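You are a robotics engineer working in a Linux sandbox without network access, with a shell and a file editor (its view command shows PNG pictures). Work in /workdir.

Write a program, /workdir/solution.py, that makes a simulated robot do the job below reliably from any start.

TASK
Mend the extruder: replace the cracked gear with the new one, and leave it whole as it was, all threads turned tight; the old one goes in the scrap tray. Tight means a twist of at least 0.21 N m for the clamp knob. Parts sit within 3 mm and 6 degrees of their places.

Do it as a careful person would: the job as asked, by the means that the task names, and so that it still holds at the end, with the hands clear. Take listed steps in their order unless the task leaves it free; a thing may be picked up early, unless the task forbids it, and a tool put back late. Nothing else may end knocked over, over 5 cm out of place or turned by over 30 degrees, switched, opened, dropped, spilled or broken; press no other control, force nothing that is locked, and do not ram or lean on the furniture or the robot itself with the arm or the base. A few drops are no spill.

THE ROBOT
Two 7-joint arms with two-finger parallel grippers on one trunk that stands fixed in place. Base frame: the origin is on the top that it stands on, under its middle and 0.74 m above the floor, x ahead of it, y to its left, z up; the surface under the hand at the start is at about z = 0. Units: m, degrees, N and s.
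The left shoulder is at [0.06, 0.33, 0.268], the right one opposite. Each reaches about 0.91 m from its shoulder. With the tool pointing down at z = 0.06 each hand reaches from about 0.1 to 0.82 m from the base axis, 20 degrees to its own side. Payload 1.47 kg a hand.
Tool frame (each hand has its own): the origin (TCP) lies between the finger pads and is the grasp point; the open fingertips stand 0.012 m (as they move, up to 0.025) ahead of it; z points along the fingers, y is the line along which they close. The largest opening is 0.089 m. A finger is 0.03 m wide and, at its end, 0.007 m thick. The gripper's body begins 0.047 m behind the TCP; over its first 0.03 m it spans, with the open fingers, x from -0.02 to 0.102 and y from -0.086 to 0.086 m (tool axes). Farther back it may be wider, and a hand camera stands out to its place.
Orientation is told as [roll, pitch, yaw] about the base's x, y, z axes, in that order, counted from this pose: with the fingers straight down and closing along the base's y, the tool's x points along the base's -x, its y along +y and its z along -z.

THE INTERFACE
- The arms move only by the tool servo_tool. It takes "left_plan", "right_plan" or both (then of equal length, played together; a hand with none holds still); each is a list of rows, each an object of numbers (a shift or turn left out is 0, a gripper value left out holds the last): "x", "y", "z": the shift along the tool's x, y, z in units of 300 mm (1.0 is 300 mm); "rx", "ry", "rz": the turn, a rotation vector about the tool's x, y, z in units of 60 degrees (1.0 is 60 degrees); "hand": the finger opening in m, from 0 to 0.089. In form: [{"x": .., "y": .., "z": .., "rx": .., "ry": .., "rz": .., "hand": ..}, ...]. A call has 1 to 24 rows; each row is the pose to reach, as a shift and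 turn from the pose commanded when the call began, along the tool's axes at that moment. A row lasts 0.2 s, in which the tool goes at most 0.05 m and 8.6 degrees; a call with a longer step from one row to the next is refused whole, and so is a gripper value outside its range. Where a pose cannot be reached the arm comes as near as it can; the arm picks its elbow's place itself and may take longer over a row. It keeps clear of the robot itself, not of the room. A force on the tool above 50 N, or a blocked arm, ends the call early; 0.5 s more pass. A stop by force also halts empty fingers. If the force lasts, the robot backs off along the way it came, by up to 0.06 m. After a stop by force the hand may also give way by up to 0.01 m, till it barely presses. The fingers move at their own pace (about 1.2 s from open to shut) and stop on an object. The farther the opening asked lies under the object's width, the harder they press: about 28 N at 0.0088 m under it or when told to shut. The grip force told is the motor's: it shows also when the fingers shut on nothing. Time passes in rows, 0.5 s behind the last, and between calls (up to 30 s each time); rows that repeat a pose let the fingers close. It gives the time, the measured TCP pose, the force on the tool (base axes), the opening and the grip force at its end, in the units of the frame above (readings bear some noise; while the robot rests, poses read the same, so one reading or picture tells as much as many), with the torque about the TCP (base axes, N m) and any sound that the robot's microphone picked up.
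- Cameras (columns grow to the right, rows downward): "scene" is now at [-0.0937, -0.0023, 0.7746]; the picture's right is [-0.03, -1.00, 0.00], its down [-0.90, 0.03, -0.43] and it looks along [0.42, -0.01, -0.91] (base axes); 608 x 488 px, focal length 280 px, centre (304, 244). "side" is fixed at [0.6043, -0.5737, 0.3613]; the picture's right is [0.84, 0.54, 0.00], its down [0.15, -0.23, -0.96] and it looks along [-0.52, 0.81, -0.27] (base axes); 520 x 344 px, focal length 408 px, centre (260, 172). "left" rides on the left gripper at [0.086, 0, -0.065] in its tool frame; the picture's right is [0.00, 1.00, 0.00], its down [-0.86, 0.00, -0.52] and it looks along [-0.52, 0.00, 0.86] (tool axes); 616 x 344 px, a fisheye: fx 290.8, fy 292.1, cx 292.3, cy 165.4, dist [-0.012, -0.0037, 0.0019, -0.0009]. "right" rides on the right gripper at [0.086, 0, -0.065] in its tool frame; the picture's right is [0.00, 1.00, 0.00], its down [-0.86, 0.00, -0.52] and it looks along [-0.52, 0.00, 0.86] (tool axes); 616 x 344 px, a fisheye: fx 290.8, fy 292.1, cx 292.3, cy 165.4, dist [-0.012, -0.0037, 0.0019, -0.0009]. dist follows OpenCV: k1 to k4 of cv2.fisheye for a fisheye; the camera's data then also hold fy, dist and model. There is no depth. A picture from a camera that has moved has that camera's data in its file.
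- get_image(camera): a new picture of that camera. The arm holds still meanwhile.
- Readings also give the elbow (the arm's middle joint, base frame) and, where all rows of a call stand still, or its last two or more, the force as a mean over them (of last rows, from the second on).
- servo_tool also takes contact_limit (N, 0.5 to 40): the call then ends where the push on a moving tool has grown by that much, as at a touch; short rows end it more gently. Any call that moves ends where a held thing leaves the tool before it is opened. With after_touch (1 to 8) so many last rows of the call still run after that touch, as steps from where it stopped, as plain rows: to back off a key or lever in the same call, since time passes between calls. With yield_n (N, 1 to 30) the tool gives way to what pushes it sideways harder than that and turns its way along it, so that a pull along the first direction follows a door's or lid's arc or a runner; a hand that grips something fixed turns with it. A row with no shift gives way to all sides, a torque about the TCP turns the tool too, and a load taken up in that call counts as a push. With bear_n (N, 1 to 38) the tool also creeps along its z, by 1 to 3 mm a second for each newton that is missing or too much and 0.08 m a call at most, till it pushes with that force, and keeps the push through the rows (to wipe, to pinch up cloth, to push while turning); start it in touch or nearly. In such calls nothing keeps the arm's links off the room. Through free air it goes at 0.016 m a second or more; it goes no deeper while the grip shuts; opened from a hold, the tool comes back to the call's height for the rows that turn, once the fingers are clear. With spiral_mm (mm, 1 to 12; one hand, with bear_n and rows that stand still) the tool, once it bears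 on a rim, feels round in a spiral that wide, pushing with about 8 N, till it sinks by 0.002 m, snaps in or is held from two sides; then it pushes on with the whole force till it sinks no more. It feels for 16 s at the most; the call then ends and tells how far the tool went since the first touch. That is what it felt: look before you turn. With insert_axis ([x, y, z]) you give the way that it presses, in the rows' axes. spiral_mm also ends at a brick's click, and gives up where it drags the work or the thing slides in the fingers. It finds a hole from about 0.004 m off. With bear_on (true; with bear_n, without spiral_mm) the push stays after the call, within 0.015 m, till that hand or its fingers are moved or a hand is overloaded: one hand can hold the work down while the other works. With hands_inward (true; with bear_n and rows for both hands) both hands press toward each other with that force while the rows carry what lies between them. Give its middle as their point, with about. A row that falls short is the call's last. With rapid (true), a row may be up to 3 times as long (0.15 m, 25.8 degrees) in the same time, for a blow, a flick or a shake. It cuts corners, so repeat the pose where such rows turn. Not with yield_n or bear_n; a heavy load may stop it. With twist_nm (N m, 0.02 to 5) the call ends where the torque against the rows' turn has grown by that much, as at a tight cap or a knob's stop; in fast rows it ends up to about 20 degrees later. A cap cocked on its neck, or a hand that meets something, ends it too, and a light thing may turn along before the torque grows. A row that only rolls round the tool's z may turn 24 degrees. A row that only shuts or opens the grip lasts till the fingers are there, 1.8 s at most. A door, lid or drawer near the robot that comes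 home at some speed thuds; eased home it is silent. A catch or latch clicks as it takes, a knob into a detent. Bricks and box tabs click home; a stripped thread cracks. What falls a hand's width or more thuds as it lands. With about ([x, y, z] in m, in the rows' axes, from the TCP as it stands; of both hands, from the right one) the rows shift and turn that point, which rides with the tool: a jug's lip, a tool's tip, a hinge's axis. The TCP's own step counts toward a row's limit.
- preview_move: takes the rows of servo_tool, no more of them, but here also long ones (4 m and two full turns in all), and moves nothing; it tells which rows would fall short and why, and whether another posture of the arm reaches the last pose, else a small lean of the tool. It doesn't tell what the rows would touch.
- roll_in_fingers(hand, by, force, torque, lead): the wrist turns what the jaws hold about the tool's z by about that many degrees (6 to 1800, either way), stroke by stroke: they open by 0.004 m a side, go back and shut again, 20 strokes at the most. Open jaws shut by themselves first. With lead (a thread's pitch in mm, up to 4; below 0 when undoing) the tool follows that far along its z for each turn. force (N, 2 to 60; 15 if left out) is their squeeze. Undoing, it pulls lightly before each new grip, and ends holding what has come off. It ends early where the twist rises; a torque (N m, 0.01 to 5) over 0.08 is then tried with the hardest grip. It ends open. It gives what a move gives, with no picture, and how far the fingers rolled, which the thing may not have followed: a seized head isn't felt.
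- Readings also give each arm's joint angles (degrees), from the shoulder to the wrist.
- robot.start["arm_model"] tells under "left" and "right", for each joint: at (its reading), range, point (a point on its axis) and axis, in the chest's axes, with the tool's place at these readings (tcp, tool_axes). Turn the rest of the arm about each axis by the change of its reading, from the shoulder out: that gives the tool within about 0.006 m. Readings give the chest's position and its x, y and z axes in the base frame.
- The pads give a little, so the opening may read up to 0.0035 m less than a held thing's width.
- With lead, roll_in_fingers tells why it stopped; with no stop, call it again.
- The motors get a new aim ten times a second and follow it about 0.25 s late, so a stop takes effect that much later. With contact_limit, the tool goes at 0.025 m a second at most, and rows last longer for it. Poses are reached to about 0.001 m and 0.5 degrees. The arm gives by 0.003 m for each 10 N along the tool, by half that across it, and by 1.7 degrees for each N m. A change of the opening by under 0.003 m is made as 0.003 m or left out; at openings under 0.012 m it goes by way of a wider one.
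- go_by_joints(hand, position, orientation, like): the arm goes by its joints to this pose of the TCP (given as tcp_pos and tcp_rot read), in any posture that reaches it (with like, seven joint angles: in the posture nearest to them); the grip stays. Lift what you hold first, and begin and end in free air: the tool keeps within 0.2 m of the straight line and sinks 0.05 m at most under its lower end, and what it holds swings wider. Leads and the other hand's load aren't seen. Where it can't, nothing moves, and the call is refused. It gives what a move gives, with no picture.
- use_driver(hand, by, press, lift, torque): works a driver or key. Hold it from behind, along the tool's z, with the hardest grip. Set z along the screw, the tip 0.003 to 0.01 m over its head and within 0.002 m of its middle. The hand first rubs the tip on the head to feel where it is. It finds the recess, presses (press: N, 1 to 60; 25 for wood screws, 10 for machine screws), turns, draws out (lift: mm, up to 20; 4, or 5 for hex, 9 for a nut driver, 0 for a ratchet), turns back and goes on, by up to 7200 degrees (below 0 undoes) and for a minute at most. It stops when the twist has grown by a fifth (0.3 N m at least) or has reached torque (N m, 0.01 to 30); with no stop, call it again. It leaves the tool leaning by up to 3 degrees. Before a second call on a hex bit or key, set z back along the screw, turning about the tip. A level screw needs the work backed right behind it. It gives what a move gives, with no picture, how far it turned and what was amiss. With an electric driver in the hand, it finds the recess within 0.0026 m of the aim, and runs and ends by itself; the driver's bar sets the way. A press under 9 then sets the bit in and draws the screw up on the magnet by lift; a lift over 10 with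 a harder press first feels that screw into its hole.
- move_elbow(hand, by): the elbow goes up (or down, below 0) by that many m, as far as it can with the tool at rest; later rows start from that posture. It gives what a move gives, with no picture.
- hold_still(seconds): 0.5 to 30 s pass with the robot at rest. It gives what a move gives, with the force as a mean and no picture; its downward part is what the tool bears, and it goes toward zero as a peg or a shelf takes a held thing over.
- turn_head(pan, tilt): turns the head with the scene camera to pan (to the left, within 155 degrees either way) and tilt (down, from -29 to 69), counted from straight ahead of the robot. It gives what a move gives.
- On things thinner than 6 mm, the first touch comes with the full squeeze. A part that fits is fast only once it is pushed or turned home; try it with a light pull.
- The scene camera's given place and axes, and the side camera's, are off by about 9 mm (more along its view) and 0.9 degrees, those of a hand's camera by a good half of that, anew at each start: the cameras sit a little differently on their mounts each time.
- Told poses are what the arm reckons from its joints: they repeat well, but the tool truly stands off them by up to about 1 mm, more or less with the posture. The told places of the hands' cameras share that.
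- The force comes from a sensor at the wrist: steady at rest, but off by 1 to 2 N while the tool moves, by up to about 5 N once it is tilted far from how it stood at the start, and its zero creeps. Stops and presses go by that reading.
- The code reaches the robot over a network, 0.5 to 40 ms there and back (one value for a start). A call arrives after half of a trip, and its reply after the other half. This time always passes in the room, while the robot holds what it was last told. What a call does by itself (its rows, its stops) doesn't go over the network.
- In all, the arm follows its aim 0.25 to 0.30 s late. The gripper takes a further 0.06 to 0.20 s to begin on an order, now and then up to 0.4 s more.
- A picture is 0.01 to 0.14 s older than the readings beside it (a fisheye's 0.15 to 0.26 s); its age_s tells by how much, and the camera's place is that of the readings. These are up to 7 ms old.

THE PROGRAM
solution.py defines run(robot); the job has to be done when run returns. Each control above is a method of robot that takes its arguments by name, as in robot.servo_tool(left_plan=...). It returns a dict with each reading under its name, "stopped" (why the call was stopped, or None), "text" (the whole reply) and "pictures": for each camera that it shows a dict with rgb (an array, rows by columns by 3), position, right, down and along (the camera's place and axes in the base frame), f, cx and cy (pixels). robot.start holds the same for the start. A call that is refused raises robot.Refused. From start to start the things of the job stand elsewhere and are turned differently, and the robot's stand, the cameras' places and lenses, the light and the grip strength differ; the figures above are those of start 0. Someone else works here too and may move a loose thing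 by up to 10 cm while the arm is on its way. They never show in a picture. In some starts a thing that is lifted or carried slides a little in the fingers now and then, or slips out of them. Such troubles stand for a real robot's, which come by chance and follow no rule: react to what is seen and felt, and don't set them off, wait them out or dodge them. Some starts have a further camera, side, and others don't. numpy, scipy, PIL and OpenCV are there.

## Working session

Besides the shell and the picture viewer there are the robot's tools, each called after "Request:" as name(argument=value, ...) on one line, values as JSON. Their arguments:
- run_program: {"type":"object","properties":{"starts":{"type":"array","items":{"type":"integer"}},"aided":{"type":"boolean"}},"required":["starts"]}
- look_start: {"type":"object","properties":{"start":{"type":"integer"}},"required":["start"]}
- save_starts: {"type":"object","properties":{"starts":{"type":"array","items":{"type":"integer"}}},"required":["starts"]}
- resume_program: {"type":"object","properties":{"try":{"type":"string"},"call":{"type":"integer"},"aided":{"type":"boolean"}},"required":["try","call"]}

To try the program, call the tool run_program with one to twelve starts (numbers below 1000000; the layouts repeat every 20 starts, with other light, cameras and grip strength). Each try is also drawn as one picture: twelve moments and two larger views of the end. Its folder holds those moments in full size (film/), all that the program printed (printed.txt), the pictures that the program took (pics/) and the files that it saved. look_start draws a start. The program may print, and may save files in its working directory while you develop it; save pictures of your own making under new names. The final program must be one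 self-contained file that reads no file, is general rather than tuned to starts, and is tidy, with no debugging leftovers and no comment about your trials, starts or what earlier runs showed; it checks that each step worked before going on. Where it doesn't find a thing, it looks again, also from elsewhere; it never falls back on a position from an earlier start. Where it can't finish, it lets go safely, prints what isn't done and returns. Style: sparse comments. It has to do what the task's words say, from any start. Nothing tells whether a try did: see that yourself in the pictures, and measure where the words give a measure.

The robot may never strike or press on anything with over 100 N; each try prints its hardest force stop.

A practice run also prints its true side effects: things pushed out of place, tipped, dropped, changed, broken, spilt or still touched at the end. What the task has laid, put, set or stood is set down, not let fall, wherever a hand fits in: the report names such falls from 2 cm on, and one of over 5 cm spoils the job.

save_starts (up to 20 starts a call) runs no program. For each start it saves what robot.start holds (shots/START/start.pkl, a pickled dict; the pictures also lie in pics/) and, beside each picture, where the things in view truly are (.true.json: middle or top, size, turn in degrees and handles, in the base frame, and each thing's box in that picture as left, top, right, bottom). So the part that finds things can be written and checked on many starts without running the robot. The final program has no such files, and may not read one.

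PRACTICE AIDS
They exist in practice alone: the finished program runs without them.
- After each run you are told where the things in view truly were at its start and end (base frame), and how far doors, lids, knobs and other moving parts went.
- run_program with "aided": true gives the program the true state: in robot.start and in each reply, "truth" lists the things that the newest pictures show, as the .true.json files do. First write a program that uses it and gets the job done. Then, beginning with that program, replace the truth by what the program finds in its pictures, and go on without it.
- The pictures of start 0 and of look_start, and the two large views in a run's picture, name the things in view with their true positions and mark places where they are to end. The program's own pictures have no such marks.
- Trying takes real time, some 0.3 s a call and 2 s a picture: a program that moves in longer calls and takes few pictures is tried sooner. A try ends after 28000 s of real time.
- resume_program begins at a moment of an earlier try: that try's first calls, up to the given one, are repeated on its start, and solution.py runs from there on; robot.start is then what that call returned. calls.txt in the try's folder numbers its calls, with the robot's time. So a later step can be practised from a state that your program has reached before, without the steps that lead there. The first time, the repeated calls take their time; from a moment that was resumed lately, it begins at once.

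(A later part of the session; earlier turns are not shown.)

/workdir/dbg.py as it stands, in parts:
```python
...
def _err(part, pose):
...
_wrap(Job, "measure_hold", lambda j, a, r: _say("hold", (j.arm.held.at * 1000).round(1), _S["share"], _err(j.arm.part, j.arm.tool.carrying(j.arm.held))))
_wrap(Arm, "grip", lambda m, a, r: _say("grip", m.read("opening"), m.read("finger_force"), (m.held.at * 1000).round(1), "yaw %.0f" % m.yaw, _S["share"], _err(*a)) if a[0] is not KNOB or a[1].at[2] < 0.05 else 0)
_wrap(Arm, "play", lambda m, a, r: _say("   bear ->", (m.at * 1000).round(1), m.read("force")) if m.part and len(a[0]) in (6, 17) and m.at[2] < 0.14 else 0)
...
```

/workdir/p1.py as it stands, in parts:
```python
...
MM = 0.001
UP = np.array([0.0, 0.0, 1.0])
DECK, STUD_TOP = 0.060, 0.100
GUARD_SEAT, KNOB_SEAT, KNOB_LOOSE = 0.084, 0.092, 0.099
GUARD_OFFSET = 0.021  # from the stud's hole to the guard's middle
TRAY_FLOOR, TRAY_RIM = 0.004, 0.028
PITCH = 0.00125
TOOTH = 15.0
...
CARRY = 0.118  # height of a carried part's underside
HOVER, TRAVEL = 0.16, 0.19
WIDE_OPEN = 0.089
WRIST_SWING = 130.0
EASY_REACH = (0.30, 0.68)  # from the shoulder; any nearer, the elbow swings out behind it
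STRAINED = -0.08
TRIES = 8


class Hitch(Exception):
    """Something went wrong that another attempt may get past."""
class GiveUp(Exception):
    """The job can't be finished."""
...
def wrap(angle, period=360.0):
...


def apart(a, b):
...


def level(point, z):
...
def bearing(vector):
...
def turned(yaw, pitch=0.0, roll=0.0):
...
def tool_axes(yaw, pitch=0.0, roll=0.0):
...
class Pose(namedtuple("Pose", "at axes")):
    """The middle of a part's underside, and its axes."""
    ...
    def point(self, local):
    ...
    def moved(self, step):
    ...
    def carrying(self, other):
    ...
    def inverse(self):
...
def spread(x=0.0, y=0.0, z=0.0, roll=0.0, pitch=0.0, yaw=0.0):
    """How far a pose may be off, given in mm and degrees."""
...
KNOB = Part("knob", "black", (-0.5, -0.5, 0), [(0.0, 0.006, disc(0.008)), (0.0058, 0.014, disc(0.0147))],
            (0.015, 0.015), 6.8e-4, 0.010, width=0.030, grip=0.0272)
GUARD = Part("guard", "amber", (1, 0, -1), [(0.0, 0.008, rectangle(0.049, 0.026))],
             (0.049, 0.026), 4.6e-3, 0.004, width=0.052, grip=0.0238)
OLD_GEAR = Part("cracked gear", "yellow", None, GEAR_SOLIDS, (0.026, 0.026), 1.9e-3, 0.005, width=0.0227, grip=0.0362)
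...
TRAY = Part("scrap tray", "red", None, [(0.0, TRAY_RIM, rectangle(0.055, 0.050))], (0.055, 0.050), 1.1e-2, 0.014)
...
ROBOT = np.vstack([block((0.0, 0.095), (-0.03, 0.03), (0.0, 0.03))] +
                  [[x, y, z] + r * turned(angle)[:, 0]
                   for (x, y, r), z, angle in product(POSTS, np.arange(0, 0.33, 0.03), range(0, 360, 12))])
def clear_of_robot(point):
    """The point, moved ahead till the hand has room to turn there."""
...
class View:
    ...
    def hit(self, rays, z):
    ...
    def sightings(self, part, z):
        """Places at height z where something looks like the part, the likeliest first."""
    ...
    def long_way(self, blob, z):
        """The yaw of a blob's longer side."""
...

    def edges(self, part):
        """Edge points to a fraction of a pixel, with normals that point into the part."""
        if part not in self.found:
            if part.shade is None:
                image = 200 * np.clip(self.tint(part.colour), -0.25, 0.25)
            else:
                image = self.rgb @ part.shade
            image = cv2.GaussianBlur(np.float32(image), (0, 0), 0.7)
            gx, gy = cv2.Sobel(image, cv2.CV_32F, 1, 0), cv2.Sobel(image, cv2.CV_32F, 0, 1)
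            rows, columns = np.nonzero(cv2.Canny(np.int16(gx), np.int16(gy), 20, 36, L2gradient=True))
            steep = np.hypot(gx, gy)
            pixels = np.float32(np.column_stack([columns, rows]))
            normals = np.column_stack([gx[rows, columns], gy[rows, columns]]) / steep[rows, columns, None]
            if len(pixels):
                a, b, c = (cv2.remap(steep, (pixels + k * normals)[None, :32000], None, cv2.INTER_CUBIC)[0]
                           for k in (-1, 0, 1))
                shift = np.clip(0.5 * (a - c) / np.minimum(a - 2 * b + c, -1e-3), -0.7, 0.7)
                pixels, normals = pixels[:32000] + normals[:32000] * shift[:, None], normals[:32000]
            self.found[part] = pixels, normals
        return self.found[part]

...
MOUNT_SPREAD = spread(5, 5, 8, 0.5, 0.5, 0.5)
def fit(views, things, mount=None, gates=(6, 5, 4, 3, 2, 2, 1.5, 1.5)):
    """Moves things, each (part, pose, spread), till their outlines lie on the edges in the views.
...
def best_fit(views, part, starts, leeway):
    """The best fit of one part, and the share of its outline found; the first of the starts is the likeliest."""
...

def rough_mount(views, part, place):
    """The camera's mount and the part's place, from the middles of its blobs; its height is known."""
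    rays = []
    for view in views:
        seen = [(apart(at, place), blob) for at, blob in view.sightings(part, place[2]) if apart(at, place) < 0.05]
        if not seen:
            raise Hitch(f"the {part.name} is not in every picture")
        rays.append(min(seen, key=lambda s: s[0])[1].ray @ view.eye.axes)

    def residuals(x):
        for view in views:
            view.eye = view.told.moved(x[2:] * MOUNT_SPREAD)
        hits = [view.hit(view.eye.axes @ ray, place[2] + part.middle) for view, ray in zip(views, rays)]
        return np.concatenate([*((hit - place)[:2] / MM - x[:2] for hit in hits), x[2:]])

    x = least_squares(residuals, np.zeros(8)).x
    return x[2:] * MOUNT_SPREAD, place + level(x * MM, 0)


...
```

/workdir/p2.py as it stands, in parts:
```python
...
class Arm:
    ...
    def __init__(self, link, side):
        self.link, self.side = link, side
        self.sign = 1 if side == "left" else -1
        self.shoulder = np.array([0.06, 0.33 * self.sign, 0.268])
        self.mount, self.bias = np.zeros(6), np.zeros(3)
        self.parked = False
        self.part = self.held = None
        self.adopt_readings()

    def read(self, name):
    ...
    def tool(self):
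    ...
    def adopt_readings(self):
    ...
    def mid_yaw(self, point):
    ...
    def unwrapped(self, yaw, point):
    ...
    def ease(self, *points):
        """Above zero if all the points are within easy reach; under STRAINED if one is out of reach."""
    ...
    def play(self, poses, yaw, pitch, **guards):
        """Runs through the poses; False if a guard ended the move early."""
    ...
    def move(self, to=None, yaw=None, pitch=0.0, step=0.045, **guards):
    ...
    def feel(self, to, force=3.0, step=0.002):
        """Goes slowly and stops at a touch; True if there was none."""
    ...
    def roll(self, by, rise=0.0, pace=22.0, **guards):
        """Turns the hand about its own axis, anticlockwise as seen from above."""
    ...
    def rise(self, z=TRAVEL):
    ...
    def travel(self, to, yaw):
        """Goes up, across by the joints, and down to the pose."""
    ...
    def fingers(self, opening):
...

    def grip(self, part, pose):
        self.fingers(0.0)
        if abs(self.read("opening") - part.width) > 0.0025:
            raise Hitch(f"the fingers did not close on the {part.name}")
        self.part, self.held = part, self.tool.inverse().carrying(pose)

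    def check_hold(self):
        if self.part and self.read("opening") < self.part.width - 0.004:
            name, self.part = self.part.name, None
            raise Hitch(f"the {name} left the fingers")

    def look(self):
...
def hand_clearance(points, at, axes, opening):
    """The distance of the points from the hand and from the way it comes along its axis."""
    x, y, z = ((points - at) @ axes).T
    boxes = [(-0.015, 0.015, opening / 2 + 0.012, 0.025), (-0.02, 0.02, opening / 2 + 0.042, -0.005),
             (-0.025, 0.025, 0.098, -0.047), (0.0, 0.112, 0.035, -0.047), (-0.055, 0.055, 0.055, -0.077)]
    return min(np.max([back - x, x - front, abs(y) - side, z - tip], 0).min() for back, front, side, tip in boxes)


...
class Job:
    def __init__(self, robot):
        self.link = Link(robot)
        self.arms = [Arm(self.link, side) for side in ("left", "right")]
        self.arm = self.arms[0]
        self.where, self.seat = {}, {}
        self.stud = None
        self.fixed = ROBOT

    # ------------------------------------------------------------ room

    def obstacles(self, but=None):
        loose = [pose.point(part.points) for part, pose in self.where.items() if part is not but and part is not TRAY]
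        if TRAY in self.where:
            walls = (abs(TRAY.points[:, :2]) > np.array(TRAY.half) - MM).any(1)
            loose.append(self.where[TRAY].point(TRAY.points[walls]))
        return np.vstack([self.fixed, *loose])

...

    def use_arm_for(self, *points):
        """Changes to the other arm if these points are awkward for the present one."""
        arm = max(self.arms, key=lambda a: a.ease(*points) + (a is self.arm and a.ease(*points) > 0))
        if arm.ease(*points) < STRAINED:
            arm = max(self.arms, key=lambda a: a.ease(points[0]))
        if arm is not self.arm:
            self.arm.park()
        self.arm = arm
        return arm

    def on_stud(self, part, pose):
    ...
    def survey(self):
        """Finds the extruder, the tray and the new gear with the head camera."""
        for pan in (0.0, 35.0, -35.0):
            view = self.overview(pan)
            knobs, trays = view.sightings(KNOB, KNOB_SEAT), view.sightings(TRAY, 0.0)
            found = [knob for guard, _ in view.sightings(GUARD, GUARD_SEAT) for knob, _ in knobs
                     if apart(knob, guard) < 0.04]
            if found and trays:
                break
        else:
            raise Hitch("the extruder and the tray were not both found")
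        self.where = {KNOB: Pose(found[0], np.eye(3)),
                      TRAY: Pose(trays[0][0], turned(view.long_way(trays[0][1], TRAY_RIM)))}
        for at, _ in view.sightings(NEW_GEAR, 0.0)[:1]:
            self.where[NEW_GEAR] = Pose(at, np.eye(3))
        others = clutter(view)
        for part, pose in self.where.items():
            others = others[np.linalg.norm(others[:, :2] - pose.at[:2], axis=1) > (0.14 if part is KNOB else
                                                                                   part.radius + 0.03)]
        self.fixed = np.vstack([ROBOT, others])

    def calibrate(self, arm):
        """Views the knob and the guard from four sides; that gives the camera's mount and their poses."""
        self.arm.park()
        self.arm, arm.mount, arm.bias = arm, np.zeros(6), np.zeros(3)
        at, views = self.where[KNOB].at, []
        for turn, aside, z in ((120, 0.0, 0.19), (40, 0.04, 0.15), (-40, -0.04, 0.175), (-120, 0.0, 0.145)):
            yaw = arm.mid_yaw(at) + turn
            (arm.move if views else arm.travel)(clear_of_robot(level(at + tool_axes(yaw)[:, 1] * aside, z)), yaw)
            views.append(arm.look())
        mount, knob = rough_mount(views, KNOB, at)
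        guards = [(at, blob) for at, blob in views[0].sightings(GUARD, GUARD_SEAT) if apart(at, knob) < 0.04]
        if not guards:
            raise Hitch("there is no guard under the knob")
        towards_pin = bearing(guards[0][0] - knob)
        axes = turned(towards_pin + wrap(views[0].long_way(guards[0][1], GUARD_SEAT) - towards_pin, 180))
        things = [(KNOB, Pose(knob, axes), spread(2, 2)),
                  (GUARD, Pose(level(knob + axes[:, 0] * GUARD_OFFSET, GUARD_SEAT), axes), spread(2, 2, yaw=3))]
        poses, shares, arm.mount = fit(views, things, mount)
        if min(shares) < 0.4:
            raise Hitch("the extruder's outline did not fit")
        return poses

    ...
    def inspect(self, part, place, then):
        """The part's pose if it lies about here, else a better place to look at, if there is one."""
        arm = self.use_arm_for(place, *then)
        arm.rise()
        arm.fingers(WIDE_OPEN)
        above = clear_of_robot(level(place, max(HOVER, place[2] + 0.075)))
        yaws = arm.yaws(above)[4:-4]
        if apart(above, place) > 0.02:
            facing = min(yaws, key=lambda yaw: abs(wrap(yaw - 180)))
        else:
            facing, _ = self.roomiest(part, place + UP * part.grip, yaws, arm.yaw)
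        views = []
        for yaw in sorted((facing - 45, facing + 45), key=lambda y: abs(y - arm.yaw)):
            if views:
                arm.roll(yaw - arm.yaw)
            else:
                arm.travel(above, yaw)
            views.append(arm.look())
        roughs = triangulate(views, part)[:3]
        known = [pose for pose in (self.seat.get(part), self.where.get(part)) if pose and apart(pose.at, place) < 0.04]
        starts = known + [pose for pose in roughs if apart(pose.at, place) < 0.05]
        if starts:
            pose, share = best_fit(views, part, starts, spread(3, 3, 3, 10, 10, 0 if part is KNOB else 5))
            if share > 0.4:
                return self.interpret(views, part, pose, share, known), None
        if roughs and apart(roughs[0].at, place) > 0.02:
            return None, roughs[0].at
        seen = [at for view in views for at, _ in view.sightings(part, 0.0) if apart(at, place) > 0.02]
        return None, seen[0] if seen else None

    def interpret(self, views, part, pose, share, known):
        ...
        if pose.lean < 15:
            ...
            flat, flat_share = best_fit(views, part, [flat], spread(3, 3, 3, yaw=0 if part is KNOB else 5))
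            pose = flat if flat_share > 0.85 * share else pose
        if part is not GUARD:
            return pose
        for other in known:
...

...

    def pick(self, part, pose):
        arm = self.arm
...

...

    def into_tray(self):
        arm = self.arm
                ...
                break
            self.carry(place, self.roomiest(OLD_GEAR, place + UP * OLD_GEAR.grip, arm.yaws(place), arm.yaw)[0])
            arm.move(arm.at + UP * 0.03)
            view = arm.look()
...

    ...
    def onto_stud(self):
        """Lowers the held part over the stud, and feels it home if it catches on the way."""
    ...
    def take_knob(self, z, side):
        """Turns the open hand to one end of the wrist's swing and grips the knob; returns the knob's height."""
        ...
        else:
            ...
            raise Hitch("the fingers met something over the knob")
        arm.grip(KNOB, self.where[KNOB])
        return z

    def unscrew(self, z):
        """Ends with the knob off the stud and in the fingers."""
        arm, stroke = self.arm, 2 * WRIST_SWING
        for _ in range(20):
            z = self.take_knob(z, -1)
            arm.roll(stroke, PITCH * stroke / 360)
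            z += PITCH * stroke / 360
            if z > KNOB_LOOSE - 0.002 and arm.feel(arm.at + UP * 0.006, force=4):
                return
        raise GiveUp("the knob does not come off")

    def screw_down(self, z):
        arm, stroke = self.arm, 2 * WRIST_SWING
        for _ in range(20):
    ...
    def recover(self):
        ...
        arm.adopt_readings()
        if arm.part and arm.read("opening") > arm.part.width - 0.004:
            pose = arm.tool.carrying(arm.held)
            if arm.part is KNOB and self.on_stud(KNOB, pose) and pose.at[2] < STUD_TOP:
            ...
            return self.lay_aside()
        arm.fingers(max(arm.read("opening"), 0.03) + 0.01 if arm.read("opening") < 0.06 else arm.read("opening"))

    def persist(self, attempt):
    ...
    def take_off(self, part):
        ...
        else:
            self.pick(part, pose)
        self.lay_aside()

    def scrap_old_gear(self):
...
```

```bash
cd /workdir; cp p1.py p1_v2.py; cp p2.py p2_v2.py; python3 - <<'EOF'
import re
def sub(s, a, b):
    assert s.count(a) == 1, (s.count(a), a)
    return s.replace(a, b)
s = open('p1.py').read()
s = sub(s, "WRIST_SWING = 130.0\n", "WRIST_SWING, WRIST_LIMIT = 130.0, 165.0\n")
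s = sub(s, "WIDE_OPEN = 0.089\n", "WIDE_OPEN = 0.089\nTIPS = 0.025  # from the grasp point to the fingertips\n")
s = sub(s, "TRIES = 8\n", "TRIES = 10\n")
s = sub(s, '''    def edges(self, part):''', '''    def knob_on_guard(self):
        """The knob's pose, with x towards the guard's far end, if the two are seen together."""
        knobs = [at for at, _ in self.sightings(KNOB, KNOB_SEAT)]
        for guard, blob in self.sightings(GUARD, GUARD_SEAT):
            for knob in sorted(knobs, key=lambda at: abs(apart(at, guard) - GUARD_OFFSET)):
                if apart(knob, guard) < 0.04:
                    towards = bearing(guard - knob)
                    return Pose(knob, turned(towards + wrap(self.long_way(blob, GUARD_SEAT) - towards, 180)))

    def edges(self, part):''')
s = sub(s, '''def rough_mount(views, part, place):
    """The camera's mount and the part's place, from the middles of its blobs; its height is known."""
    rays = []
    for view in views:
        seen = [(apart(at, place), blob) for at, blob in view.sightings(part, place[2]) if apart(at, place) < 0.05]
        if not seen:
            raise Hitch(f"the {part.name} is not in every picture")
        rays.append(min(seen, key=lambda s: s[0])[1].ray @ view.eye.axes)

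    def residuals(x):
        for view in views:
            view.eye = view.told.moved(x[2:] * MOUNT_SPREAD)
        hits = [view.hit(view.eye.axes @ ray, place[2] + part.middle) for view, ray in zip(views, rays)]
''', '''def rough_mount(views, part, place):
    """The camera's mount and the part's place, from the middles of its blobs; its height is known."""
    rays = {}
    for view in views:
        for at, blob in sorted(view.sightings(part, place[2]), key=lambda seen: apart(seen[0], place))[:1]:
            if apart(at, place) < 0.035:
                rays[view] = blob.ray @ view.eye.axes
    if len(rays) < 3:
        raise Hitch(f"the {part.name} is in too few of the pictures")

    def residuals(x):
        for view in rays:
            view.eye = view.told.moved(x[2:] * MOUNT_SPREAD)
        hits = [view.hit(view.eye.axes @ ray, place[2] + part.middle) for view, ray in rays.items()]
''')
open('p1.py', 'w').write(s)

s = open('p2.py').read()
s = sub(s, '''        self.part = self.held = None
        self.adopt_readings()
''', '''        self.part = self.held = self.width = None
        self.adopt_readings()
''')
s = sub(s, '''    def grip(self, part, pose):
        self.fingers(0.0)
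        if abs(self.read("opening") - part.width) > 0.0025:
            raise Hitch(f"the fingers did not close on the {part.name}")
        self.part, self.held = part, self.tool.inverse().carrying(pose)

    def check_hold(self):
        if self.part and self.read("opening") < self.part.width - 0.004:
            name, self.part = self.part.name, None
            raise Hitch(f"the {name} left the fingers")
''', '''    def grip(self, part, pose, width):
        self.fingers(0.0)
        if abs(self.read("opening") - width) > 0.0025:
            raise Hitch(f"the fingers did not close on the {part.name}")
        self.part, self.held, self.width = part, self.tool.inverse().carrying(pose), width

    @property
    def holding(self):
        return self.part and self.read("opening") > self.width - 0.004

    def check_hold(self):
        if self.part and not self.holding:
            raise Hitch(f"the {self.part.name} left the fingers")
''')
s = sub(s, '''    boxes = [(-0.015, 0.015, opening / 2 + 0.012, 0.025), (-0.02, 0.02, opening / 2 + 0.042, -0.005),
             (-0.025, 0.025, 0.098, -0.047), (0.0, 0.112, 0.035, -0.047), (-0.055, 0.055, 0.055, -0.077)]
    return min(np.max([back - x, x - front, abs(y) - side, z - tip], 0).min() for back, front, side, tip in boxes)
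''', '''    boxes = [(-0.015, 0.015, opening / 2, opening / 2 + 0.012, TIPS), (-0.02, 0.02, -1, opening / 2 + 0.042, -0.005),
             (-0.025, 0.025, -1, 0.098, -0.047), (0.0, 0.112, -1, 0.035, -0.047), (-0.055, 0.055, -1, 0.055, -0.077)]
    return min(np.max([back - x, x - front, inner - abs(y), abs(y) - outer, z - tip], 0).min()
               for back, front, inner, outer, tip in boxes)


def roomiest(points, at, yaws, wish, opening):
    """Of these yaws the one that leaves the hand most room among the points, and that room."""
    points = np.vstack([points[np.linalg.norm(points[:, :2] - at[:2], axis=1) < 0.2], -UP])
    rooms = [min(hand_clearance(points, at, tool_axes(yaw), opening), 0.03) for yaw in yaws]
    return max(zip(yaws, rooms), key=lambda choice: choice[1] - 3e-5 * abs(choice[0] - wish))


def distance_to(points, place):
    return np.linalg.norm(points[:, :2] - place[:2], axis=1).min()
''')
s = sub(s, '''        self.fixed = ROBOT

''', '''        self.fixed = ROBOT
        self.chance = np.random.default_rng(0)

''')
a = s.index("    def obstacles(self, but=None):"); b = s.index("    def use_arm_for")
s = s[:a] + '''    def obstacles(self, *but):
        loose = [pose.point(part.points) for part, pose in self.where.items() if part not in (TRAY, *but)]
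        walls = (abs(TRAY.points[:, :2]) > np.array(TRAY.half) - MM).any(1)
        return np.vstack([self.fixed, *loose, self.where[TRAY].point(TRAY.points[walls])])

''' + s[b:]
s = sub(s, '''            knobs, trays = view.sightings(KNOB, KNOB_SEAT), view.sightings(TRAY, 0.0)
            found = [knob for guard, _ in view.sightings(GUARD, GUARD_SEAT) for knob, _ in knobs
                     if apart(knob, guard) < 0.04]
            if found and trays:
''', '''            knob, trays = view.knob_on_guard(), view.sightings(TRAY, 0.0)
            if knob and trays:
''')
s = sub(s, '''        self.where = {KNOB: Pose(found[0], np.eye(3)),
                      TRAY: Pose(trays[0][0], turned(view.long_way(trays[0][1], TRAY_RIM)))}
''', '''        self.where = {KNOB: knob, TRAY: Pose(trays[0][0], turned(view.long_way(trays[0][1], TRAY_RIM)))}
''')
s = sub(s, '''            others = others[np.linalg.norm(others[:, :2] - pose.at[:2], axis=1) > (0.14 if part is KNOB else
                                                                                   part.radius + 0.03)]
''', '''            reach = 0.14 if part is KNOB else part.radius + 0.03
            others = others[np.linalg.norm(others[:, :2] - pose.at[:2], axis=1) > reach]
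''')
a = s.index("        at, views = self.where[KNOB].at, []"); b = s.index("        poses, shares, arm.mount = fit(")
s = s[:a] + '''
        def look_from(at, turn, aside, z, go):
            yaw = arm.mid_yaw(at) + turn + self.chance.uniform(-10, 10)
            go(clear_of_robot(level(at + tool_axes(yaw)[:, 1] * aside, z)), yaw)
            return arm.look()

        views = [look_from(self.where[KNOB].at, 115, 0.0, TRAVEL, arm.travel)]
        rough = views[0].knob_on_guard()
        if not rough:
            raise Hitch("the knob was not seen on the guard")
        views += [look_from(rough.at, *side, arm.move) for side in ((40, 0.035, 0.165), (-40, -0.04, 0.18), (-115, 0, 0.145))]
        mount, at = rough_mount(views, KNOB, rough.at)
        things = [(KNOB, Pose(at, rough.axes), spread(2, 2)),
                  (GUARD, Pose(level(at + rough.axes[:, 0] * GUARD_OFFSET, GUARD_SEAT), rough.axes), spread(2, 2, yaw=3))]
''' + s[b:]
s = sub(s, '''            facing, _ = self.roomiest(part, place + UP * part.grip, yaws, arm.yaw)
        views = []
''', '''            facing, _ = roomiest(self.obstacles(part), place + UP * part.grip, yaws, arm.yaw, part.width + 0.02)
        facing += self.chance.uniform(-8, 8)
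        views = []
''')
s = sub(s, '''            pose = flat if flat_share > 0.85 * share else pose
''', '''            if flat_share > 0.85 * share:
                pose = Pose(level(flat.at, 0.0), flat.axes) if abs(flat.at[2]) < 0.0025 else flat
''')

a = s.index("    def pick(self, part, pose):"); b = s.index("    def into_tray(self):")
s = s[:a] + '''    def grip_yaws(self, part, pose):
        """The yaws from which the part can be gripped; for the guard, such that the wrist can fit it as well."""
        arm = self.arm
        if part.round:
            return arm.yaws(pose.at)
        turns = [turn for turn in (0, 180) if all(abs(wrap(end.yaw + turn - arm.mid_yaw(end.at))) < WRIST_LIMIT
                                                  for end in (pose, self.seat[part]))]
        return [arm.unwrapped(pose.yaw + turn, pose.at) for turn in turns or (0, 180)]

    def pick(self, part, pose):
        arm, opening = self.arm, part.width + 0.018
        grip = part.grip - (0.008 if part is GUARD and pose.at[2] > 0.011 else 0)
        at = pose.at + UP * grip
        yaw, room = roomiest(self.obstacles(part), at, self.grip_yaws(part, pose), arm.mid_yaw(self.stud.at), opening)
        if pose.at[2] < DECK - 0.01 and (room < 0.003 or pose.lean > 6):
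            self.drag(part, pose)
            raise Hitch(f"the {part.name} had to be drawn clear")
        arm.travel(level(at, HOVER), yaw)
        arm.fingers(opening)
        if room > 0.008:
            arm.move(at + UP * 0.04)
        elif not arm.feel(at + UP * 0.04):
            raise Hitch(f"something is in the way to the {part.name}")
        pose, share = best_fit([arm.look()], part, [pose], spread(2, 2, 0.3, yaw=0 if part is KNOB else 2))
        if share < 0.35:
            raise Hitch(f"the {part.name} is no longer where it was")
        self.where[part] = pose
        at = pose.at + UP * grip
        arm.move(at + UP * 0.032, yaw if part.round else yaw + wrap(pose.yaw - yaw, 180))
        if not arm.feel(at, force=5) and arm.at[2] > pose.at[2] + part.grip + 0.003:
            raise Hitch(f"the fingers met something over the {part.name}")
        arm.grip(part, pose, part.width)
        if self.on_stud(part, pose) and not arm.feel(level(at, STUD_TOP + grip + 0.002), force=30):
            raise Hitch(f"the {part.name} did not come off")

    def drag(self, part, pose):
        """Draws a part that can't be gripped where it lies into the open, with the shut fingertips on it."""
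        arm, points, middle = self.arm, self.obstacles(part), pose.point(UP * part.middle)
        way = max((turned(angle)[:, 0] * 0.06 for angle in range(0, 360, 15)),
                  key=lambda way: sum(distance_to(points, middle + way * share) for share in (0.2, 0.5, 1)))
        top = pose.point(part.points)[:, 2].max()
        yaw, _ = roomiest(np.vstack([points, points - way]), level(middle, top + TIPS), arm.yaws(middle), arm.yaw, 0)
        arm.travel(level(middle, HOVER), yaw)
        arm.fingers(0.0)
        if arm.feel(level(middle, TIPS + 0.004), force=4):
            raise Hitch(f"the fingertips missed the {part.name}")
        arm.play([Pose(arm.at + way * share, arm.aim.axes) for share in np.linspace(0, 1, 21)[1:]], yaw, 0.0, bear_n=6)
        self.where[part] = Pose(level(pose.at + way, 0.0), turned(pose.yaw))
        arm.rise()

    def hand_for(self, place, yaw):
        """Where the hand has to be, at this yaw, for the held part to be at the place."""
        return place - tool_axes(yaw) @ self.arm.held.at

    def carry(self, place, yaw):
        """Carries the held part over the place; the hand turns only where it is clear of the robot."""
        arm = self.arm
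        goal = self.hand_for(level(place, CARRY), yaw)
        arm.rise(goal[2])
        for to, turn in ((clear_of_robot(arm.at), arm.yaw), (clear_of_robot(goal), yaw), (goal, yaw)):
            if apart(to, arm.at) > 0 or turn != arm.yaw:
                arm.move(to, turn)

    def easy_yaw(self, place):
        """The hand's yaw, turned only as far as the wrist needs at this place."""
        mid = self.arm.mid_yaw(place)
        return float(np.clip(self.arm.yaw, mid - WRIST_SWING + TOOTH, mid + WRIST_SWING - TOOTH))

    def let_go(self):
        self.where[self.arm.part] = self.arm.tool.carrying(self.arm.held)
        self.arm.fingers(self.arm.width + 0.018)

    def set_down(self, place):
        arm = self.arm
        goal = self.hand_for(place, arm.yaw)
        arm.move(goal + UP * 0.04)
        arm.feel(goal - UP * (place[2] + 0.003))
        if arm.at[2] > goal[2] + 0.014:
            self.fixed = np.vstack([self.fixed, level(place, place[2] + 0.03)])
            raise Hitch("the place to set down was not free")
        self.let_go()

    def rate(self, place, points):
        """How well a place among these points suits any part (below zero: badly), and the hand's yaw for it."""
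        arm = self.arm
        yaws = [yaw for yaw in self.easy_yaw(place) + np.arange(-90, 91, 30)
                if abs(yaw - arm.mid_yaw(place)) <= WRIST_SWING]
        yaw, room = roomiest(points, place + UP * GUARD.grip, yaws, arm.yaw, GUARD.width + 0.02)
        free = distance_to(points, place) - GUARD.radius
        lack = min(free - 0.015, room - 0.01, arm.ease(place) - 0.01, place[0] - clear_of_robot(place)[0])
        if lack < 0:
            return lack, place, yaw
        return 1 + 4 * room + min(free, 0.05) - 0.5 * apart(place, self.stud.at) - 3e-4 * abs(yaw - arm.yaw), place, yaw

    def free_spot(self):
        """Where to lay the held part. The guard goes on the knob, so that the fingers can reach past its thin edge."""
        part, knob = self.arm.part, self.where[KNOB]
        if part is GUARD and knob.at[2] == 0 and knob.lean < 1:
            merit, place, yaw = self.rate(level(knob.at, KNOB.height), self.obstacles(GUARD, KNOB))
            if merit > -0.005:
                return place, yaw
        points = self.obstacles(part)
        places = [self.stud.point([0.02, 0, 0]) + turned(angle)[:, 0] * radius
                  for radius, angle in product((0.12, 0.14, 0.17, 0.2), range(0, 360, 15))]
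        return max((self.rate(place, points) for place in places), key=lambda rating: rating[0])[1:]

    def lay_aside(self):
        place, yaw = self.free_spot()
        self.carry(place, yaw)
        self.set_down(place)

''' + s[b:]
s = sub(s, '''            self.carry(place, self.roomiest(OLD_GEAR, place + UP * OLD_GEAR.grip, arm.yaws(place), arm.yaw)[0])
''', '''            yaw, _ = roomiest(self.obstacles(OLD_GEAR), place + UP * OLD_GEAR.grip, arm.yaws(place), arm.yaw, 0.04)
            self.carry(place, yaw)
''')
s = sub(s, "        arm.grip(KNOB, self.where[KNOB])\n", "        arm.grip(KNOB, self.where[KNOB], KNOB.width)\n")
s = sub(s, '''        arm, stroke = self.arm, 2 * WRIST_SWING
        for _ in range(20):
            z = self.take_knob(z, 1)
            if z > KNOB_LOOSE - 0.001:
                arm.move(arm.at - UP * MM)
            free = arm.roll(-stroke, -PITCH * stroke / 360, pace=12, twist_nm=0.12)
            if not free and z < KNOB_SEAT + 0.002:
                return
            z -= PITCH * stroke / 360 * free
        raise GiveUp("the knob does not go down")
''', '''        """Turns the knob down till it meets the guard; one that makes no headway is taken off again."""
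        arm, stroke, heights = self.arm, 2 * WRIST_SWING, []
        while len(heights) < 5 or heights[-1] < heights[-5] - PITCH:
            z = self.take_knob(z, 1)
            heights.append(z)
            if z > KNOB_LOOSE - 0.001:
                arm.move(arm.at - UP * MM)
            free = arm.roll(-stroke, -PITCH * stroke / 360, pace=12, twist_nm=0.12)
            if not free and z < KNOB_SEAT + 0.002:
                return
            z -= PITCH * stroke / 360 * free
        self.unscrew(z)
        raise Hitch("the knob did not take the thread")
''')
s = sub(s, '''        if arm.part and arm.read("opening") > arm.part.width - 0.004:
''', '''        if arm.holding:
''')
s = sub(s, '''        arm.fingers(max(arm.read("opening"), 0.03) + 0.01 if arm.read("opening") < 0.06 else arm.read("opening"))
''', '''        if arm.part:
            self.where[arm.part] = Pose(level(arm.at, 0.0), np.eye(3))
        arm.fingers(arm.read("opening") + 0.01 * (arm.read("opening") < 0.06))
''')
s = sub(s, '''        self.pick(part, pose)
        self.onto_stud()
''', '''        self.pick(part, pose)
        self.onto_stud() if pose.lean < 6 else self.lay_aside()
''')
open('p2.py', 'w').write(s)
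s = open('dbg.py').read()
s = sub(s, "_err(*a))", "_err(*a[:2]))")
open('dbg.py', 'w').write(s)
EOF
cat p1.py p2.py dbg.py > solution.py; python3 -m pyflakes solution.py 2>&1 | head; python3 -c "import solution"; rm -f trace.txt
```

```text
python3.13: No module named pyflakes
```

```bash
cd /workdir; sed -i 's/if part is GUARD and knob.at\[2\] == 0 and knob.lean < 1:/if part is GUARD and abs(knob.at[2]) < 0.003 and knob.lean < 3:/' p2.py; cat p1.py p2.py dbg.py > solution.py
```

```text
(no output)
```

Request:
run_program(starts=[4,5,8,14,18,12], aided=true)

```text
start 4: the program ran to its end; ended at 591 s after 397 calls; force stops 0; side effects: none; picture: runs/027_start4/film.png
truly, at the start (base frame, m): new gear middle [0.389, -0.047, 0.012], turned 151.0 degrees; gear guard middle [0.32, 0.089, 0.088], turned -90.0 degrees; clamp knob middle [0.32, 0.068, 0.099], turned -90.0 degrees; cracked gear middle [0.32, 0.068, 0.072], turned -82.0 degrees; scrap top [0.33, 0.28, 0.004], turned -90.0 degrees; scrap tray middle [0.33, 0.28, 0.014], turned -90.0 degrees; wireless module middle [0.375, -0.26, 0.007], turned -84.0 degrees; stepper driver middle [0.31, -0.265, 0.012], turned 90.0 degrees; stepper driver middle [0.37, -0.325, 0.012], turned -78.0 degrees; stepper driver middle [0.31, -0.325, 0.012], turned -98.0 degrees; stepper driver middle [0.25, -0.265, 0.012], turned 0.0 degrees; stepper driver middle [0.25, -0.325, 0.012], turned -90.0 degrees
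truly, at the end (base frame, m): new gear middle [0.32, 0.068, 0.072], turned 156.0 degrees; gear guard middle [0.32, 0.09, 0.088], turned -90.0 degrees; clamp knob middle [0.32, 0.068, 0.099], turned 124.0 degrees; cracked gear middle [0.329, 0.28, 0.016], turned -74.0 degrees; scrap top [0.33, 0.28, 0.004], turned -90.0 degrees; scrap tray middle [0.33, 0.28, 0.014], turned -90.0 degrees; stepper driver middle [0.31, -0.265, 0.012], turned 90.0 degrees; wireless module middle [0.375, -0.26, 0.007], turned -84.0 degrees; stepper driver middle [0.25, -0.265, 0.012], turned 0.0 degrees; stepper driver middle [0.31, -0.325, 0.012], turned -98.0 degrees; stepper driver middle [0.37, -0.325, 0.012], turned -78.0 degrees; stepper driver middle [0.25, -0.325, 0.012], turned -90.0 degrees
The extruder is mended.

start 5: the program ran to its end; ended at 714 s after 418 calls; force stops 0; side effects: none; picture: runs/027_start5/film.png
truly, at the start (base frame, m): new gear middle [0.263, -0.199, 0.012], turned -127.0 degrees; gear guard middle [0.27, 0.039, 0.088], turned -90.0 degrees; clamp knob middle [0.27, 0.018, 0.099], turned -90.0 degrees; cracked gear middle [0.27, 0.018, 0.072], turned -82.0 degrees; scrap top [0.28, 0.23, 0.004], turned -90.0 degrees; scrap tray middle [0.28, 0.23, 0.014], turned -90.0 degrees; wireless module middle [0.325, -0.31, 0.007], turned -84.0 degrees; stepper driver middle [0.26, -0.315, 0.012], turned 90.0 degrees; stepper driver middle [0.32, -0.375, 0.012], turned -78.0 degrees; stepper driver middle [0.2, -0.315, 0.012], turned 0.0 degrees; stepper driver middle [0.26, -0.375, 0.012], turned -98.0 degrees
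truly, at the end (base frame, m): new gear middle [0.27, 0.018, 0.072], turned -128.0 degrees; gear guard middle [0.271, 0.039, 0.088], turned -90.0 degrees; clamp knob middle [0.27, 0.018, 0.099], turned 82.0 degrees; cracked gear middle [0.281, 0.23, 0.016], turned -74.0 degrees; scrap top [0.28, 0.23, 0.004], turned -90.0 degrees; scrap tray middle [0.28, 0.23, 0.014], turned -90.0 degrees; stepper driver middle [0.26, -0.315, 0.012], turned 90.0 degrees; wireless module middle [0.325, -0.31, 0.007], turned -84.0 degrees; stepper driver middle [0.2, -0.315, 0.012], turned 0.0 degrees; stepper driver middle [0.26, -0.375, 0.012], turned -98.0 degrees; stepper driver middle [0.32, -0.375, 0.012], turned -78.0 degrees; stepper driver middle [0.2, -0.375, 0.012], turned -90.0 degrees
The extruder is mended.

start 8: the program ran to its end; ended at 589 s after 398 calls; force stops 0; side effects: none; picture: runs/027_start8/film.png
truly, at the start (base frame, m): new gear middle [0.424, -0.035, 0.012], turned -65.0 degrees; gear guard middle [0.32, 0.039, 0.088], turned -90.0 degrees; clamp knob middle [0.32, 0.018, 0.099], turned -90.0 degrees; cracked gear middle [0.32, 0.018, 0.072], turned -82.0 degrees; scrap top [0.33, 0.23, 0.004], turned -90.0 degrees; scrap tray middle [0.33, 0.23, 0.014], turned -90.0 degrees; wireless module middle [0.375, -0.31, 0.007], turned -84.0 degrees; stepper driver middle [0.31, -0.315, 0.012], turned 90.0 degrees; stepper driver middle [0.25, -0.315, 0.012], turned 0.0 degrees; stepper driver middle [0.37, -0.375, 0.012], turned -78.0 degrees; stepper driver middle [0.31, -0.375, 0.012], turned -98.0 degrees
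truly, at the end (base frame, m): new gear middle [0.32, 0.018, 0.072], turned -66.0 degrees; gear guard middle [0.32, 0.04, 0.088], turned -91.0 degrees; clamp knob middle [0.32, 0.018, 0.099], turned 60.0 degrees; cracked gear middle [0.33, 0.231, 0.016], turned -81.0 degrees; scrap top [0.33, 0.23, 0.004], turned -90.0 degrees; scrap tray middle [0.33, 0.23, 0.014], turned -90.0 degrees; stepper driver middle [0.31, -0.315, 0.012], turned 90.0 degrees; wireless module middle [0.375, -0.31, 0.007], turned -84.0 degrees; stepper driver middle [0.25, -0.315, 0.012], turned 0.0 degrees; stepper driver middle [0.31, -0.375, 0.012], turned -98.0 degrees; stepper driver middle [0.37, -0.375, 0.012], turned -78.0 degrees; stepper driver middle [0.25, -0.375, 0.012], turned -90.0 degrees
The extruder is mended.

start 14: the program ran to its end; ended at 680 s after 409 calls; force stops 0; side effects: none; picture: runs/027_start14/film.png
truly, at the start (base frame, m): new gear middle [0.267, -0.219, 0.012], turned -50.0 degrees; gear guard middle [0.32, -0.061, 0.088], turned -90.0 degrees; clamp knob middle [0.32, -0.082, 0.099], turned -90.0 degrees; cracked gear middle [0.32, -0.082, 0.072], turned -82.0 degrees; scrap top [0.33, 0.13, 0.004], turned -90.0 degrees; scrap tray middle [0.33, 0.13, 0.014], turned -90.0 degrees; wireless module middle [0.375, -0.41, 0.007], turned -84.0 degrees; stepper driver middle [0.31, -0.415, 0.012], turned 90.0 degrees; stepper driver middle [0.37, -0.475, 0.012], turned -78.0 degrees; stepper driver middle [0.25, -0.415, 0.012], turned 0.0 degrees; stepper driver middle [0.31, -0.475, 0.012], turned -98.0 degrees
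truly, at the end (base frame, m): new gear middle [0.32, -0.082, 0.072], turned -54.0 degrees; gear guard middle [0.321, -0.061, 0.088], turned -90.0 degrees; clamp knob middle [0.32, -0.082, 0.099], turned 78.0 degrees; cracked gear middle [0.331, 0.129, 0.016], turned -79.0 degrees; scrap top [0.33, 0.13, 0.004], turned -90.0 degrees; scrap tray middle [0.33, 0.13, 0.014], turned -90.0 degrees; stepper driver middle [0.31, -0.415, 0.012], turned 90.0 degrees; wireless module middle [0.375, -0.41, 0.007], turned -84.0 degrees; stepper driver middle [0.25, -0.415, 0.012], turned 0.0 degrees; stepper driver middle [0.31, -0.475, 0.012], turned -98.0 degrees; stepper driver middle [0.37, -0.475, 0.012], turned -78.0 degrees; stepper driver middle [0.25, -0.475, 0.012], turned -90.0 degrees
The extruder is mended.

start 18: the program ran to its end; ended at 699 s after 412 calls; force stops 0; side effects: none; picture: runs/027_start18/film.png
truly, at the start (base frame, m): new gear middle [0.391, -0.209, 0.012], turned 69.0 degrees; gear guard middle [0.32, -0.061, 0.088], turned -90.0 degrees; clamp knob middle [0.32, -0.082, 0.099], turned -90.0 degrees; cracked gear middle [0.32, -0.082, 0.072], turned -82.0 degrees; scrap top [0.33, 0.13, 0.004], turned -90.0 degrees; scrap tray middle [0.33, 0.13, 0.014], turned -90.0 degrees; stepper driver middle [0.31, -0.415, 0.012], turned 90.0 degrees; wireless module middle [0.375, -0.41, 0.007], turned -84.0 degrees; stepper driver middle [0.25, -0.415, 0.012], turned 0.0 degrees
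truly, at the end (base frame, m): new gear middle [0.32, -0.082, 0.072], turned 66.0 degrees; gear guard middle [0.32, -0.061, 0.088], turned -91.0 degrees; clamp knob middle [0.32, -0.082, 0.099], turned 71.0 degrees; cracked gear middle [0.328, 0.131, 0.016], turned -87.0 degrees; scrap top [0.33, 0.13, 0.004], turned -90.0 degrees; scrap tray middle [0.33, 0.13, 0.014], turned -90.0 degrees; stepper driver middle [0.31, -0.415, 0.012], turned 90.0 degrees; wireless module middle [0.375, -0.41, 0.007], turned -84.0 degrees; stepper driver middle [0.25, -0.415, 0.012], turned 0.0 degrees; stepper driver middle [0.31, -0.475, 0.012], turned -98.0 degrees; stepper driver middle [0.37, -0.475, 0.012], turned -78.0 degrees; stepper driver middle [0.25, -0.475, 0.012], turned -90.0 degrees
Stopped: the knob did not take the torque. Not done: screw the knob on tight.

start 12: the program ran to its end; ended at 590 s after 397 calls; force stops 0; side effects: none; picture: runs/027_start12/film.png
truly, at the start (base frame, m): new gear middle [0.383, -0.005, 0.012], turned -58.0 degrees; gear guard middle [0.23, 0.061, 0.088], turned 90.0 degrees; clamp knob middle [0.23, 0.082, 0.099], turned 90.0 degrees; cracked gear middle [0.23, 0.082, 0.072], turned 98.0 degrees; scrap top [0.22, -0.13, 0.004], turned 90.0 degrees; stepper driver middle [0.3, 0.415, 0.012], turned 180.0 degrees; stepper driver middle [0.24, 0.415, 0.012], turned -90.0 degrees; scrap tray middle [0.22, -0.13, 0.014], turned 90.0 degrees; stepper driver middle [0.3, 0.475, 0.012], turned 90.0 degrees; wireless module middle [0.175, 0.41, 0.007], turned 96.0 degrees; stepper driver middle [0.24, 0.475, 0.012], turned 82.0 degrees; stepper driver middle [0.18, 0.475, 0.012], turned 102.0 degrees
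truly, at the end (base frame, m): new gear middle [0.23, 0.082, 0.072], turned -54.0 degrees; gear guard middle [0.23, 0.062, 0.088], turned 90.0 degrees; clamp knob middle [0.23, 0.082, 0.099], turned -125.0 degrees; cracked gear middle [0.219, -0.13, 0.016], turned 104.0 degrees; scrap top [0.22, -0.13, 0.004], turned 90.0 degrees; scrap tray middle [0.22, -0.13, 0.014], turned 90.0 degrees; stepper driver middle [0.24, 0.415, 0.012], turned -90.0 degrees; wireless module middle [0.175, 0.41, 0.007], turned 96.0 degrees; stepper driver middle [0.3, 0.415, 0.012], turned 180.0 degrees; stepper driver middle [0.24, 0.475, 0.012], turned 82.0 degrees; stepper driver middle [0.18, 0.475, 0.012], turned 102.0 degrees; stepper driver middle [0.3, 0.475, 0.012], turned 90.0 degrees
The extruder is mended.
```

```bash
cd /workdir; for s in 5 14 18; do echo == $s; grep -vE "knob z|park|elbow" runs/027_start$s/trace.txt | cut -c1-170 | grep -E "HITCH|hold|rolled|STOP|guard at" ; done; grep -h calib runs/027*/trace.txt | sed -E 's/.*calib (\w+) (\[[^]]*\]) (\[[^]]*\]).*knob at.*err (\[[^]]*\]).*guard at.*err (\[[^]]*\]) yaw ([-0-9.]+).*/\1 \3 \4 \5 \6/'; grep roll_in runs/027_start18/calls.txt | cut -c1-420
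```

```text
== 5
 17  22.4 calib right [-0.85  7.25 -0.94 -0.06 -0.52  0.53] [1.28 1.08] knob at [270.4  18.   92. ] yaw 90.3 lean 0.0 | err [0.4 0.  0. ] yaw 0.3 tilt 0 guard at [270.5  
 31  46.0 calib left [ 3.8   2.15 -5.27  0.16 -0.52  0.55] [1.27 1.14] knob at [271.   18.5  92. ] yaw 90.2 lean 0.0 | err [1.  0.5 0. ] yaw 0.2 tilt 0 guard at [271.2  3
131 183.4 inspect left 1.38 guard at [270.9  39.7  84.4] yaw 89.6 lean 0.0 | err [0.9 0.7 0.4] yaw 179.6 tilt 0
141 198.7 grip 0.0519 27.8 [-0.3 -0.  16.1] yaw 90 0.9 guard at [271.   39.4  84. ] yaw 89.6 lean 0.0 | err [1.  0.4 0. ] yaw 179.6 tilt 0
157 219.0 inspect left 1.52 guard at [436.3  -4.8  13.8] yaw 88.9 lean 0.0 | err [ 1.3  0.2 -0.2] yaw 179.9 tilt 0
228 314.9 hold [-0.5 -0.5 39.4] 0.77 new gear at [271.1  18.8 115.1] yaw -7.2 lean 0.1 | err [ 0.1  1.8 -0.5] yaw -1.2 tilt 0
233 329.9 STOP servo_tool stopped in row 6 (left hand): it sank and bears again, or is held from two sides; the commanded pose is now the measured one
251 347.3 inspect left 1.41 guard at [435.6  -4.5  14.1] yaw 89.0 lean 4.5 | err [0.3 0.5 0. ] yaw -180.0 tilt 0
261 360.9 grip 0.0519 27.4 [-0.1  0.2 16.1] yaw 89 1.08 guard at [435.5  -4.5  14. ] yaw 88.8 lean 4.5 | err [ 0.2  0.5 -0. ] yaw 179.8 tilt 0
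266 366.7 hold [ 0.2 -0.1 15.9] 0.82 guard at [271.3  39.3 118.5] yaw 89.2 lean 3.8 | err [0.1 0.4 0.5] yaw 179.2 tilt 0
279 382.1 inspect left 1.49 guard at [271.3  39.7  84.3] yaw 89.7 lean 0.0 | err [0.3 0.7 0.3] yaw 179.7 tilt 0
302 409.0 hold [ 0.3 -0.3 27.3] 1.17 knob at [271.4  18.5 118.1] yaw -100.7 lean 0.2 | err [0.4 0.5 0.1] yaw 1.3 tilt 0
383 569.1    rolled 360.0
389 606.9 STOP roll_in_fingers the twist at the wrist rose to the torque asked for
389 606.9    rolled 214.0
395 647.1 STOP roll_in_fingers the twist at the wrist rose to the torque asked for
395 647.1    rolled 193.0
401 684.3    rolled 360.0
407 703.2 STOP roll_in_fingers the twist at the wrist rose to the torque asked for
407 703.2    rolled 1.0
== 14
 17  23.0 calib right [ 2.85  0.81 -1.17  0.74 -0.12 -0.31] [1.27 1.  ] knob at [320.7 -81.7  92. ] yaw 89.3 lean 0.0 | err [0.7 0.3 0. ] yaw -0.7 tilt 0 guard at [320.7 
 31  46.9 calib left [ 3.86  1.75  6.81  0.29 -0.24  0.2 ] [1.24 1.12] knob at [319.7 -82.4  92. ] yaw 90.2 lean 0.0 | err [-0.3 -0.4  0. ] yaw 0.2 tilt 0 guard at [319.7
131 187.7 inspect left 1.33 guard at [319.5 -61.3  84.1] yaw 89.8 lean 0.0 | err [-0.5 -0.3  0.1] yaw 179.8 tilt 0
141 203.8 grip 0.0521 27.0 [-0.   0.3 15.8] yaw 90 0.86 guard at [319.3 -61.4  83.9] yaw 89.8 lean 0.0 | err [-0.7 -0.4 -0.1] yaw 179.8 tilt 0
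157 226.7 inspect left 1.13 guard at [ 484.8 -107.8   13.4] yaw 89.8 lean 0.0 | err [-0.2 -0.8 -0.6] yaw 179.8 tilt 0
226 315.0 hold [-1.1  0.6 36.9] 0.8 new gear at [320.2 -81.8 117.6] yaw -7.8 lean 0.7 | err [-0.9  0.4 -1. ] yaw -0.8 tilt 0
248 344.3 inspect left 1.02 guard at [ 485.1 -107.9   14.6] yaw 89.8 lean 3.9 | err [-0.2 -0.8  0.6] yaw 179.8 tilt 0
258 359.8 grip 0.0521 27.6 [-0.1  0.  15.1] yaw 90 1.07 guard at [ 484.9 -108.1   14.2] yaw 89.6 lean 3.9 | err [-0.4 -1.   0.2] yaw 179.6 tilt 0
263 364.5 hold [-0.5  0.7 15. ] 0.98 guard at [319.3 -60.  117.7] yaw 89.2 lean 3.0 | err [-0.9  0.1 -0.3] yaw 179.2 tilt 0
277 386.3 inspect left 1.43 guard at [319.8 -61.5  84.2] yaw 90.3 lean 0.0 | err [-0.2 -0.5  0.2] yaw 179.3 tilt 0
300 415.2 hold [-0.3  0.4 26.5] 1.14 knob at [318.9 -82.2 118.2] yaw -103.2 lean 0.2 | err [-0.1 -0.2  0.2] yaw 4.8 tilt 0
380 589.0 STOP roll_in_fingers the twist at the wrist rose to the torque asked for
380 589.0    rolled 234.0
386 616.4    rolled 360.0
392 651.5 STOP roll_in_fingers the twist at the wrist rose to the torque asked for
392 651.5    rolled 231.0
398 668.6 STOP roll_in_fingers the twist at the wrist rose to the torque asked for
398 668.6    rolled 1.0
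== 18
 17  24.7 calib left [ 1.67  0.31 -4.99 -0.04 -0.11  0.08] [1.25 1.  ] knob at [319.8 -82.5  92. ] yaw 89.9 lean 0.0 | err [-0.2 -0.5  0. ] yaw -0.1 tilt 0 guard at [319.
 31  44.1 calib right [ 4.32  1.39 -5.44 -0.34 -0.54 -0.43] [1.22 1.1 ] knob at [318.3 -83.   92. ] yaw 89.6 lean 0.0 | err [-1.7 -1.   0. ] yaw -0.4 tilt 0 guard at [318
131 178.0 inspect right 1.43 guard at [318.6 -62.3  84.1] yaw 90.1 lean 0.0 | err [-1.4 -1.3  0.1] yaw -179.9 tilt 0
141 193.3 grip 0.0521 26.9 [ 0.1 -0.2 16.2] yaw -90 1.16 guard at [318.6 -61.8  84.3] yaw 90.0 lean 0.0 | err [-1.4 -0.8  0.3] yaw 180.0 tilt 0
157 215.1 inspect right 1.1 guard at [200.6 -33.6  13.9] yaw 179.9 lean 0.0 | err [-1.4 -1.6 -0.1] yaw 179.9 tilt 0
226 297.7 hold [-0.9 -0.  37.2] 0.73 new gear at [317.9 -83.9 116.9] yaw 7.6 lean 0.8 | err [-1.2 -2.1 -1.7] yaw 0.6 tilt 0
248 326.1 inspect right 1.11 guard at [200.7 -33.6  14. ] yaw 180.0 lean 0.0 | err [-1.3 -1.6 -0. ] yaw 180.0 tilt 0
258 339.2 grip 0.0521 27.4 [ 0.1 -0.6 16.1] yaw -0 1.17 guard at [201.4 -33.1  14.1] yaw 179.9 lean 0.0 | err [-0.6 -1.1  0.1] yaw 179.9 tilt 0
263 345.0 hold [-0.7 -0.1 20.2] 0.99 guard at [318.8 -63.3 113.8] yaw 90.0 lean 0.6 | err [-1.1 -1.3  0.8] yaw 180.0 tilt 1
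275 359.1 inspect right 1.53 guard at [318.  -61.9  84.6] yaw 90.1 lean 0.0 | err [-1.  -0.9  0.6] yaw -179.9 tilt 0
298 384.7 hold [ 0.1 -0.2 27.6] 1.15 knob at [319.1 -83.2 118.2] yaw -114.7 lean 0.0 | err [-0.9 -0.2 -0.8] yaw 2.3 tilt 0
379 529.8 STOP roll_in_fingers the twist at the wrist rose to the torque asked for
379 529.8    rolled 21.0
385 547.4 STOP roll_in_fingers the twist at the wrist rose to the torque asked for
385 547.4    rolled 11.0
391 564.5 STOP roll_in_fingers the twist at the wrist rose to the torque asked for
391 564.5    rolled 11.0
397 599.2 STOP roll_in_fingers the twist at the wrist rose to the torque asked for
397 599.2    rolled 242.0
403 648.3    rolled 360.0
409 695.1 STOP roll_in_fingers the twist at the wrist rose to the torque asked for
409 695.1    rolled 243.0
right [1.26 0.94] [-0.7 -1.7  0. ] [-1.  -1.7  0. ] 179.8
left [1.25 1.1 ] [ 0.5 -0.3  0. ] [ 0.5 -0.3  0. ] -179.9
right [1.27 1.  ] [0.7 0.3 0. ] [0.7 0.6 0. ] 179.7
left [1.24 1.12] [-0.3 -0.4  0. ] [-0.3 -0.   0. ] 179.8
left [1.25 1.  ] [-0.2 -0.5  0. ] [-0.2 -0.2  0. ] 179.9
right [1.22 1.1 ] [-1.7 -1.   0. ] [-1.7 -1.   0. ] 180.0
right [1.26 1.09] [1.  0.6 0. ] [1.1 0.6 0. ] 179.3
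left [1.27 1.06] [0.4 0.3 0. ] [0.4 0.4 0. ] 179.8
right [1.28 1.08] [0.4 0.  0. ] [0.5 0.1 0. ] 179.8
left [1.27 1.14] [1.  0.5 0. ] [1.2 0.9 0. ] 179.6
left [1.25 1.02] [0.2 0.7 0. ] [0.4 0.9 0. ] 179.6
right [1.28 1.11] [ 0.3 -0.   0. ] [ 0.2 -0.   0. ] 179.8
379 529.8 s roll_in_fingers
385 547.4 s roll_in_fingers
391 564.5 s roll_in_fingers
397 599.2 s roll_in_fingers
403 648.3 s roll_in_fingers
409 695.1 s roll_in_fingers
```

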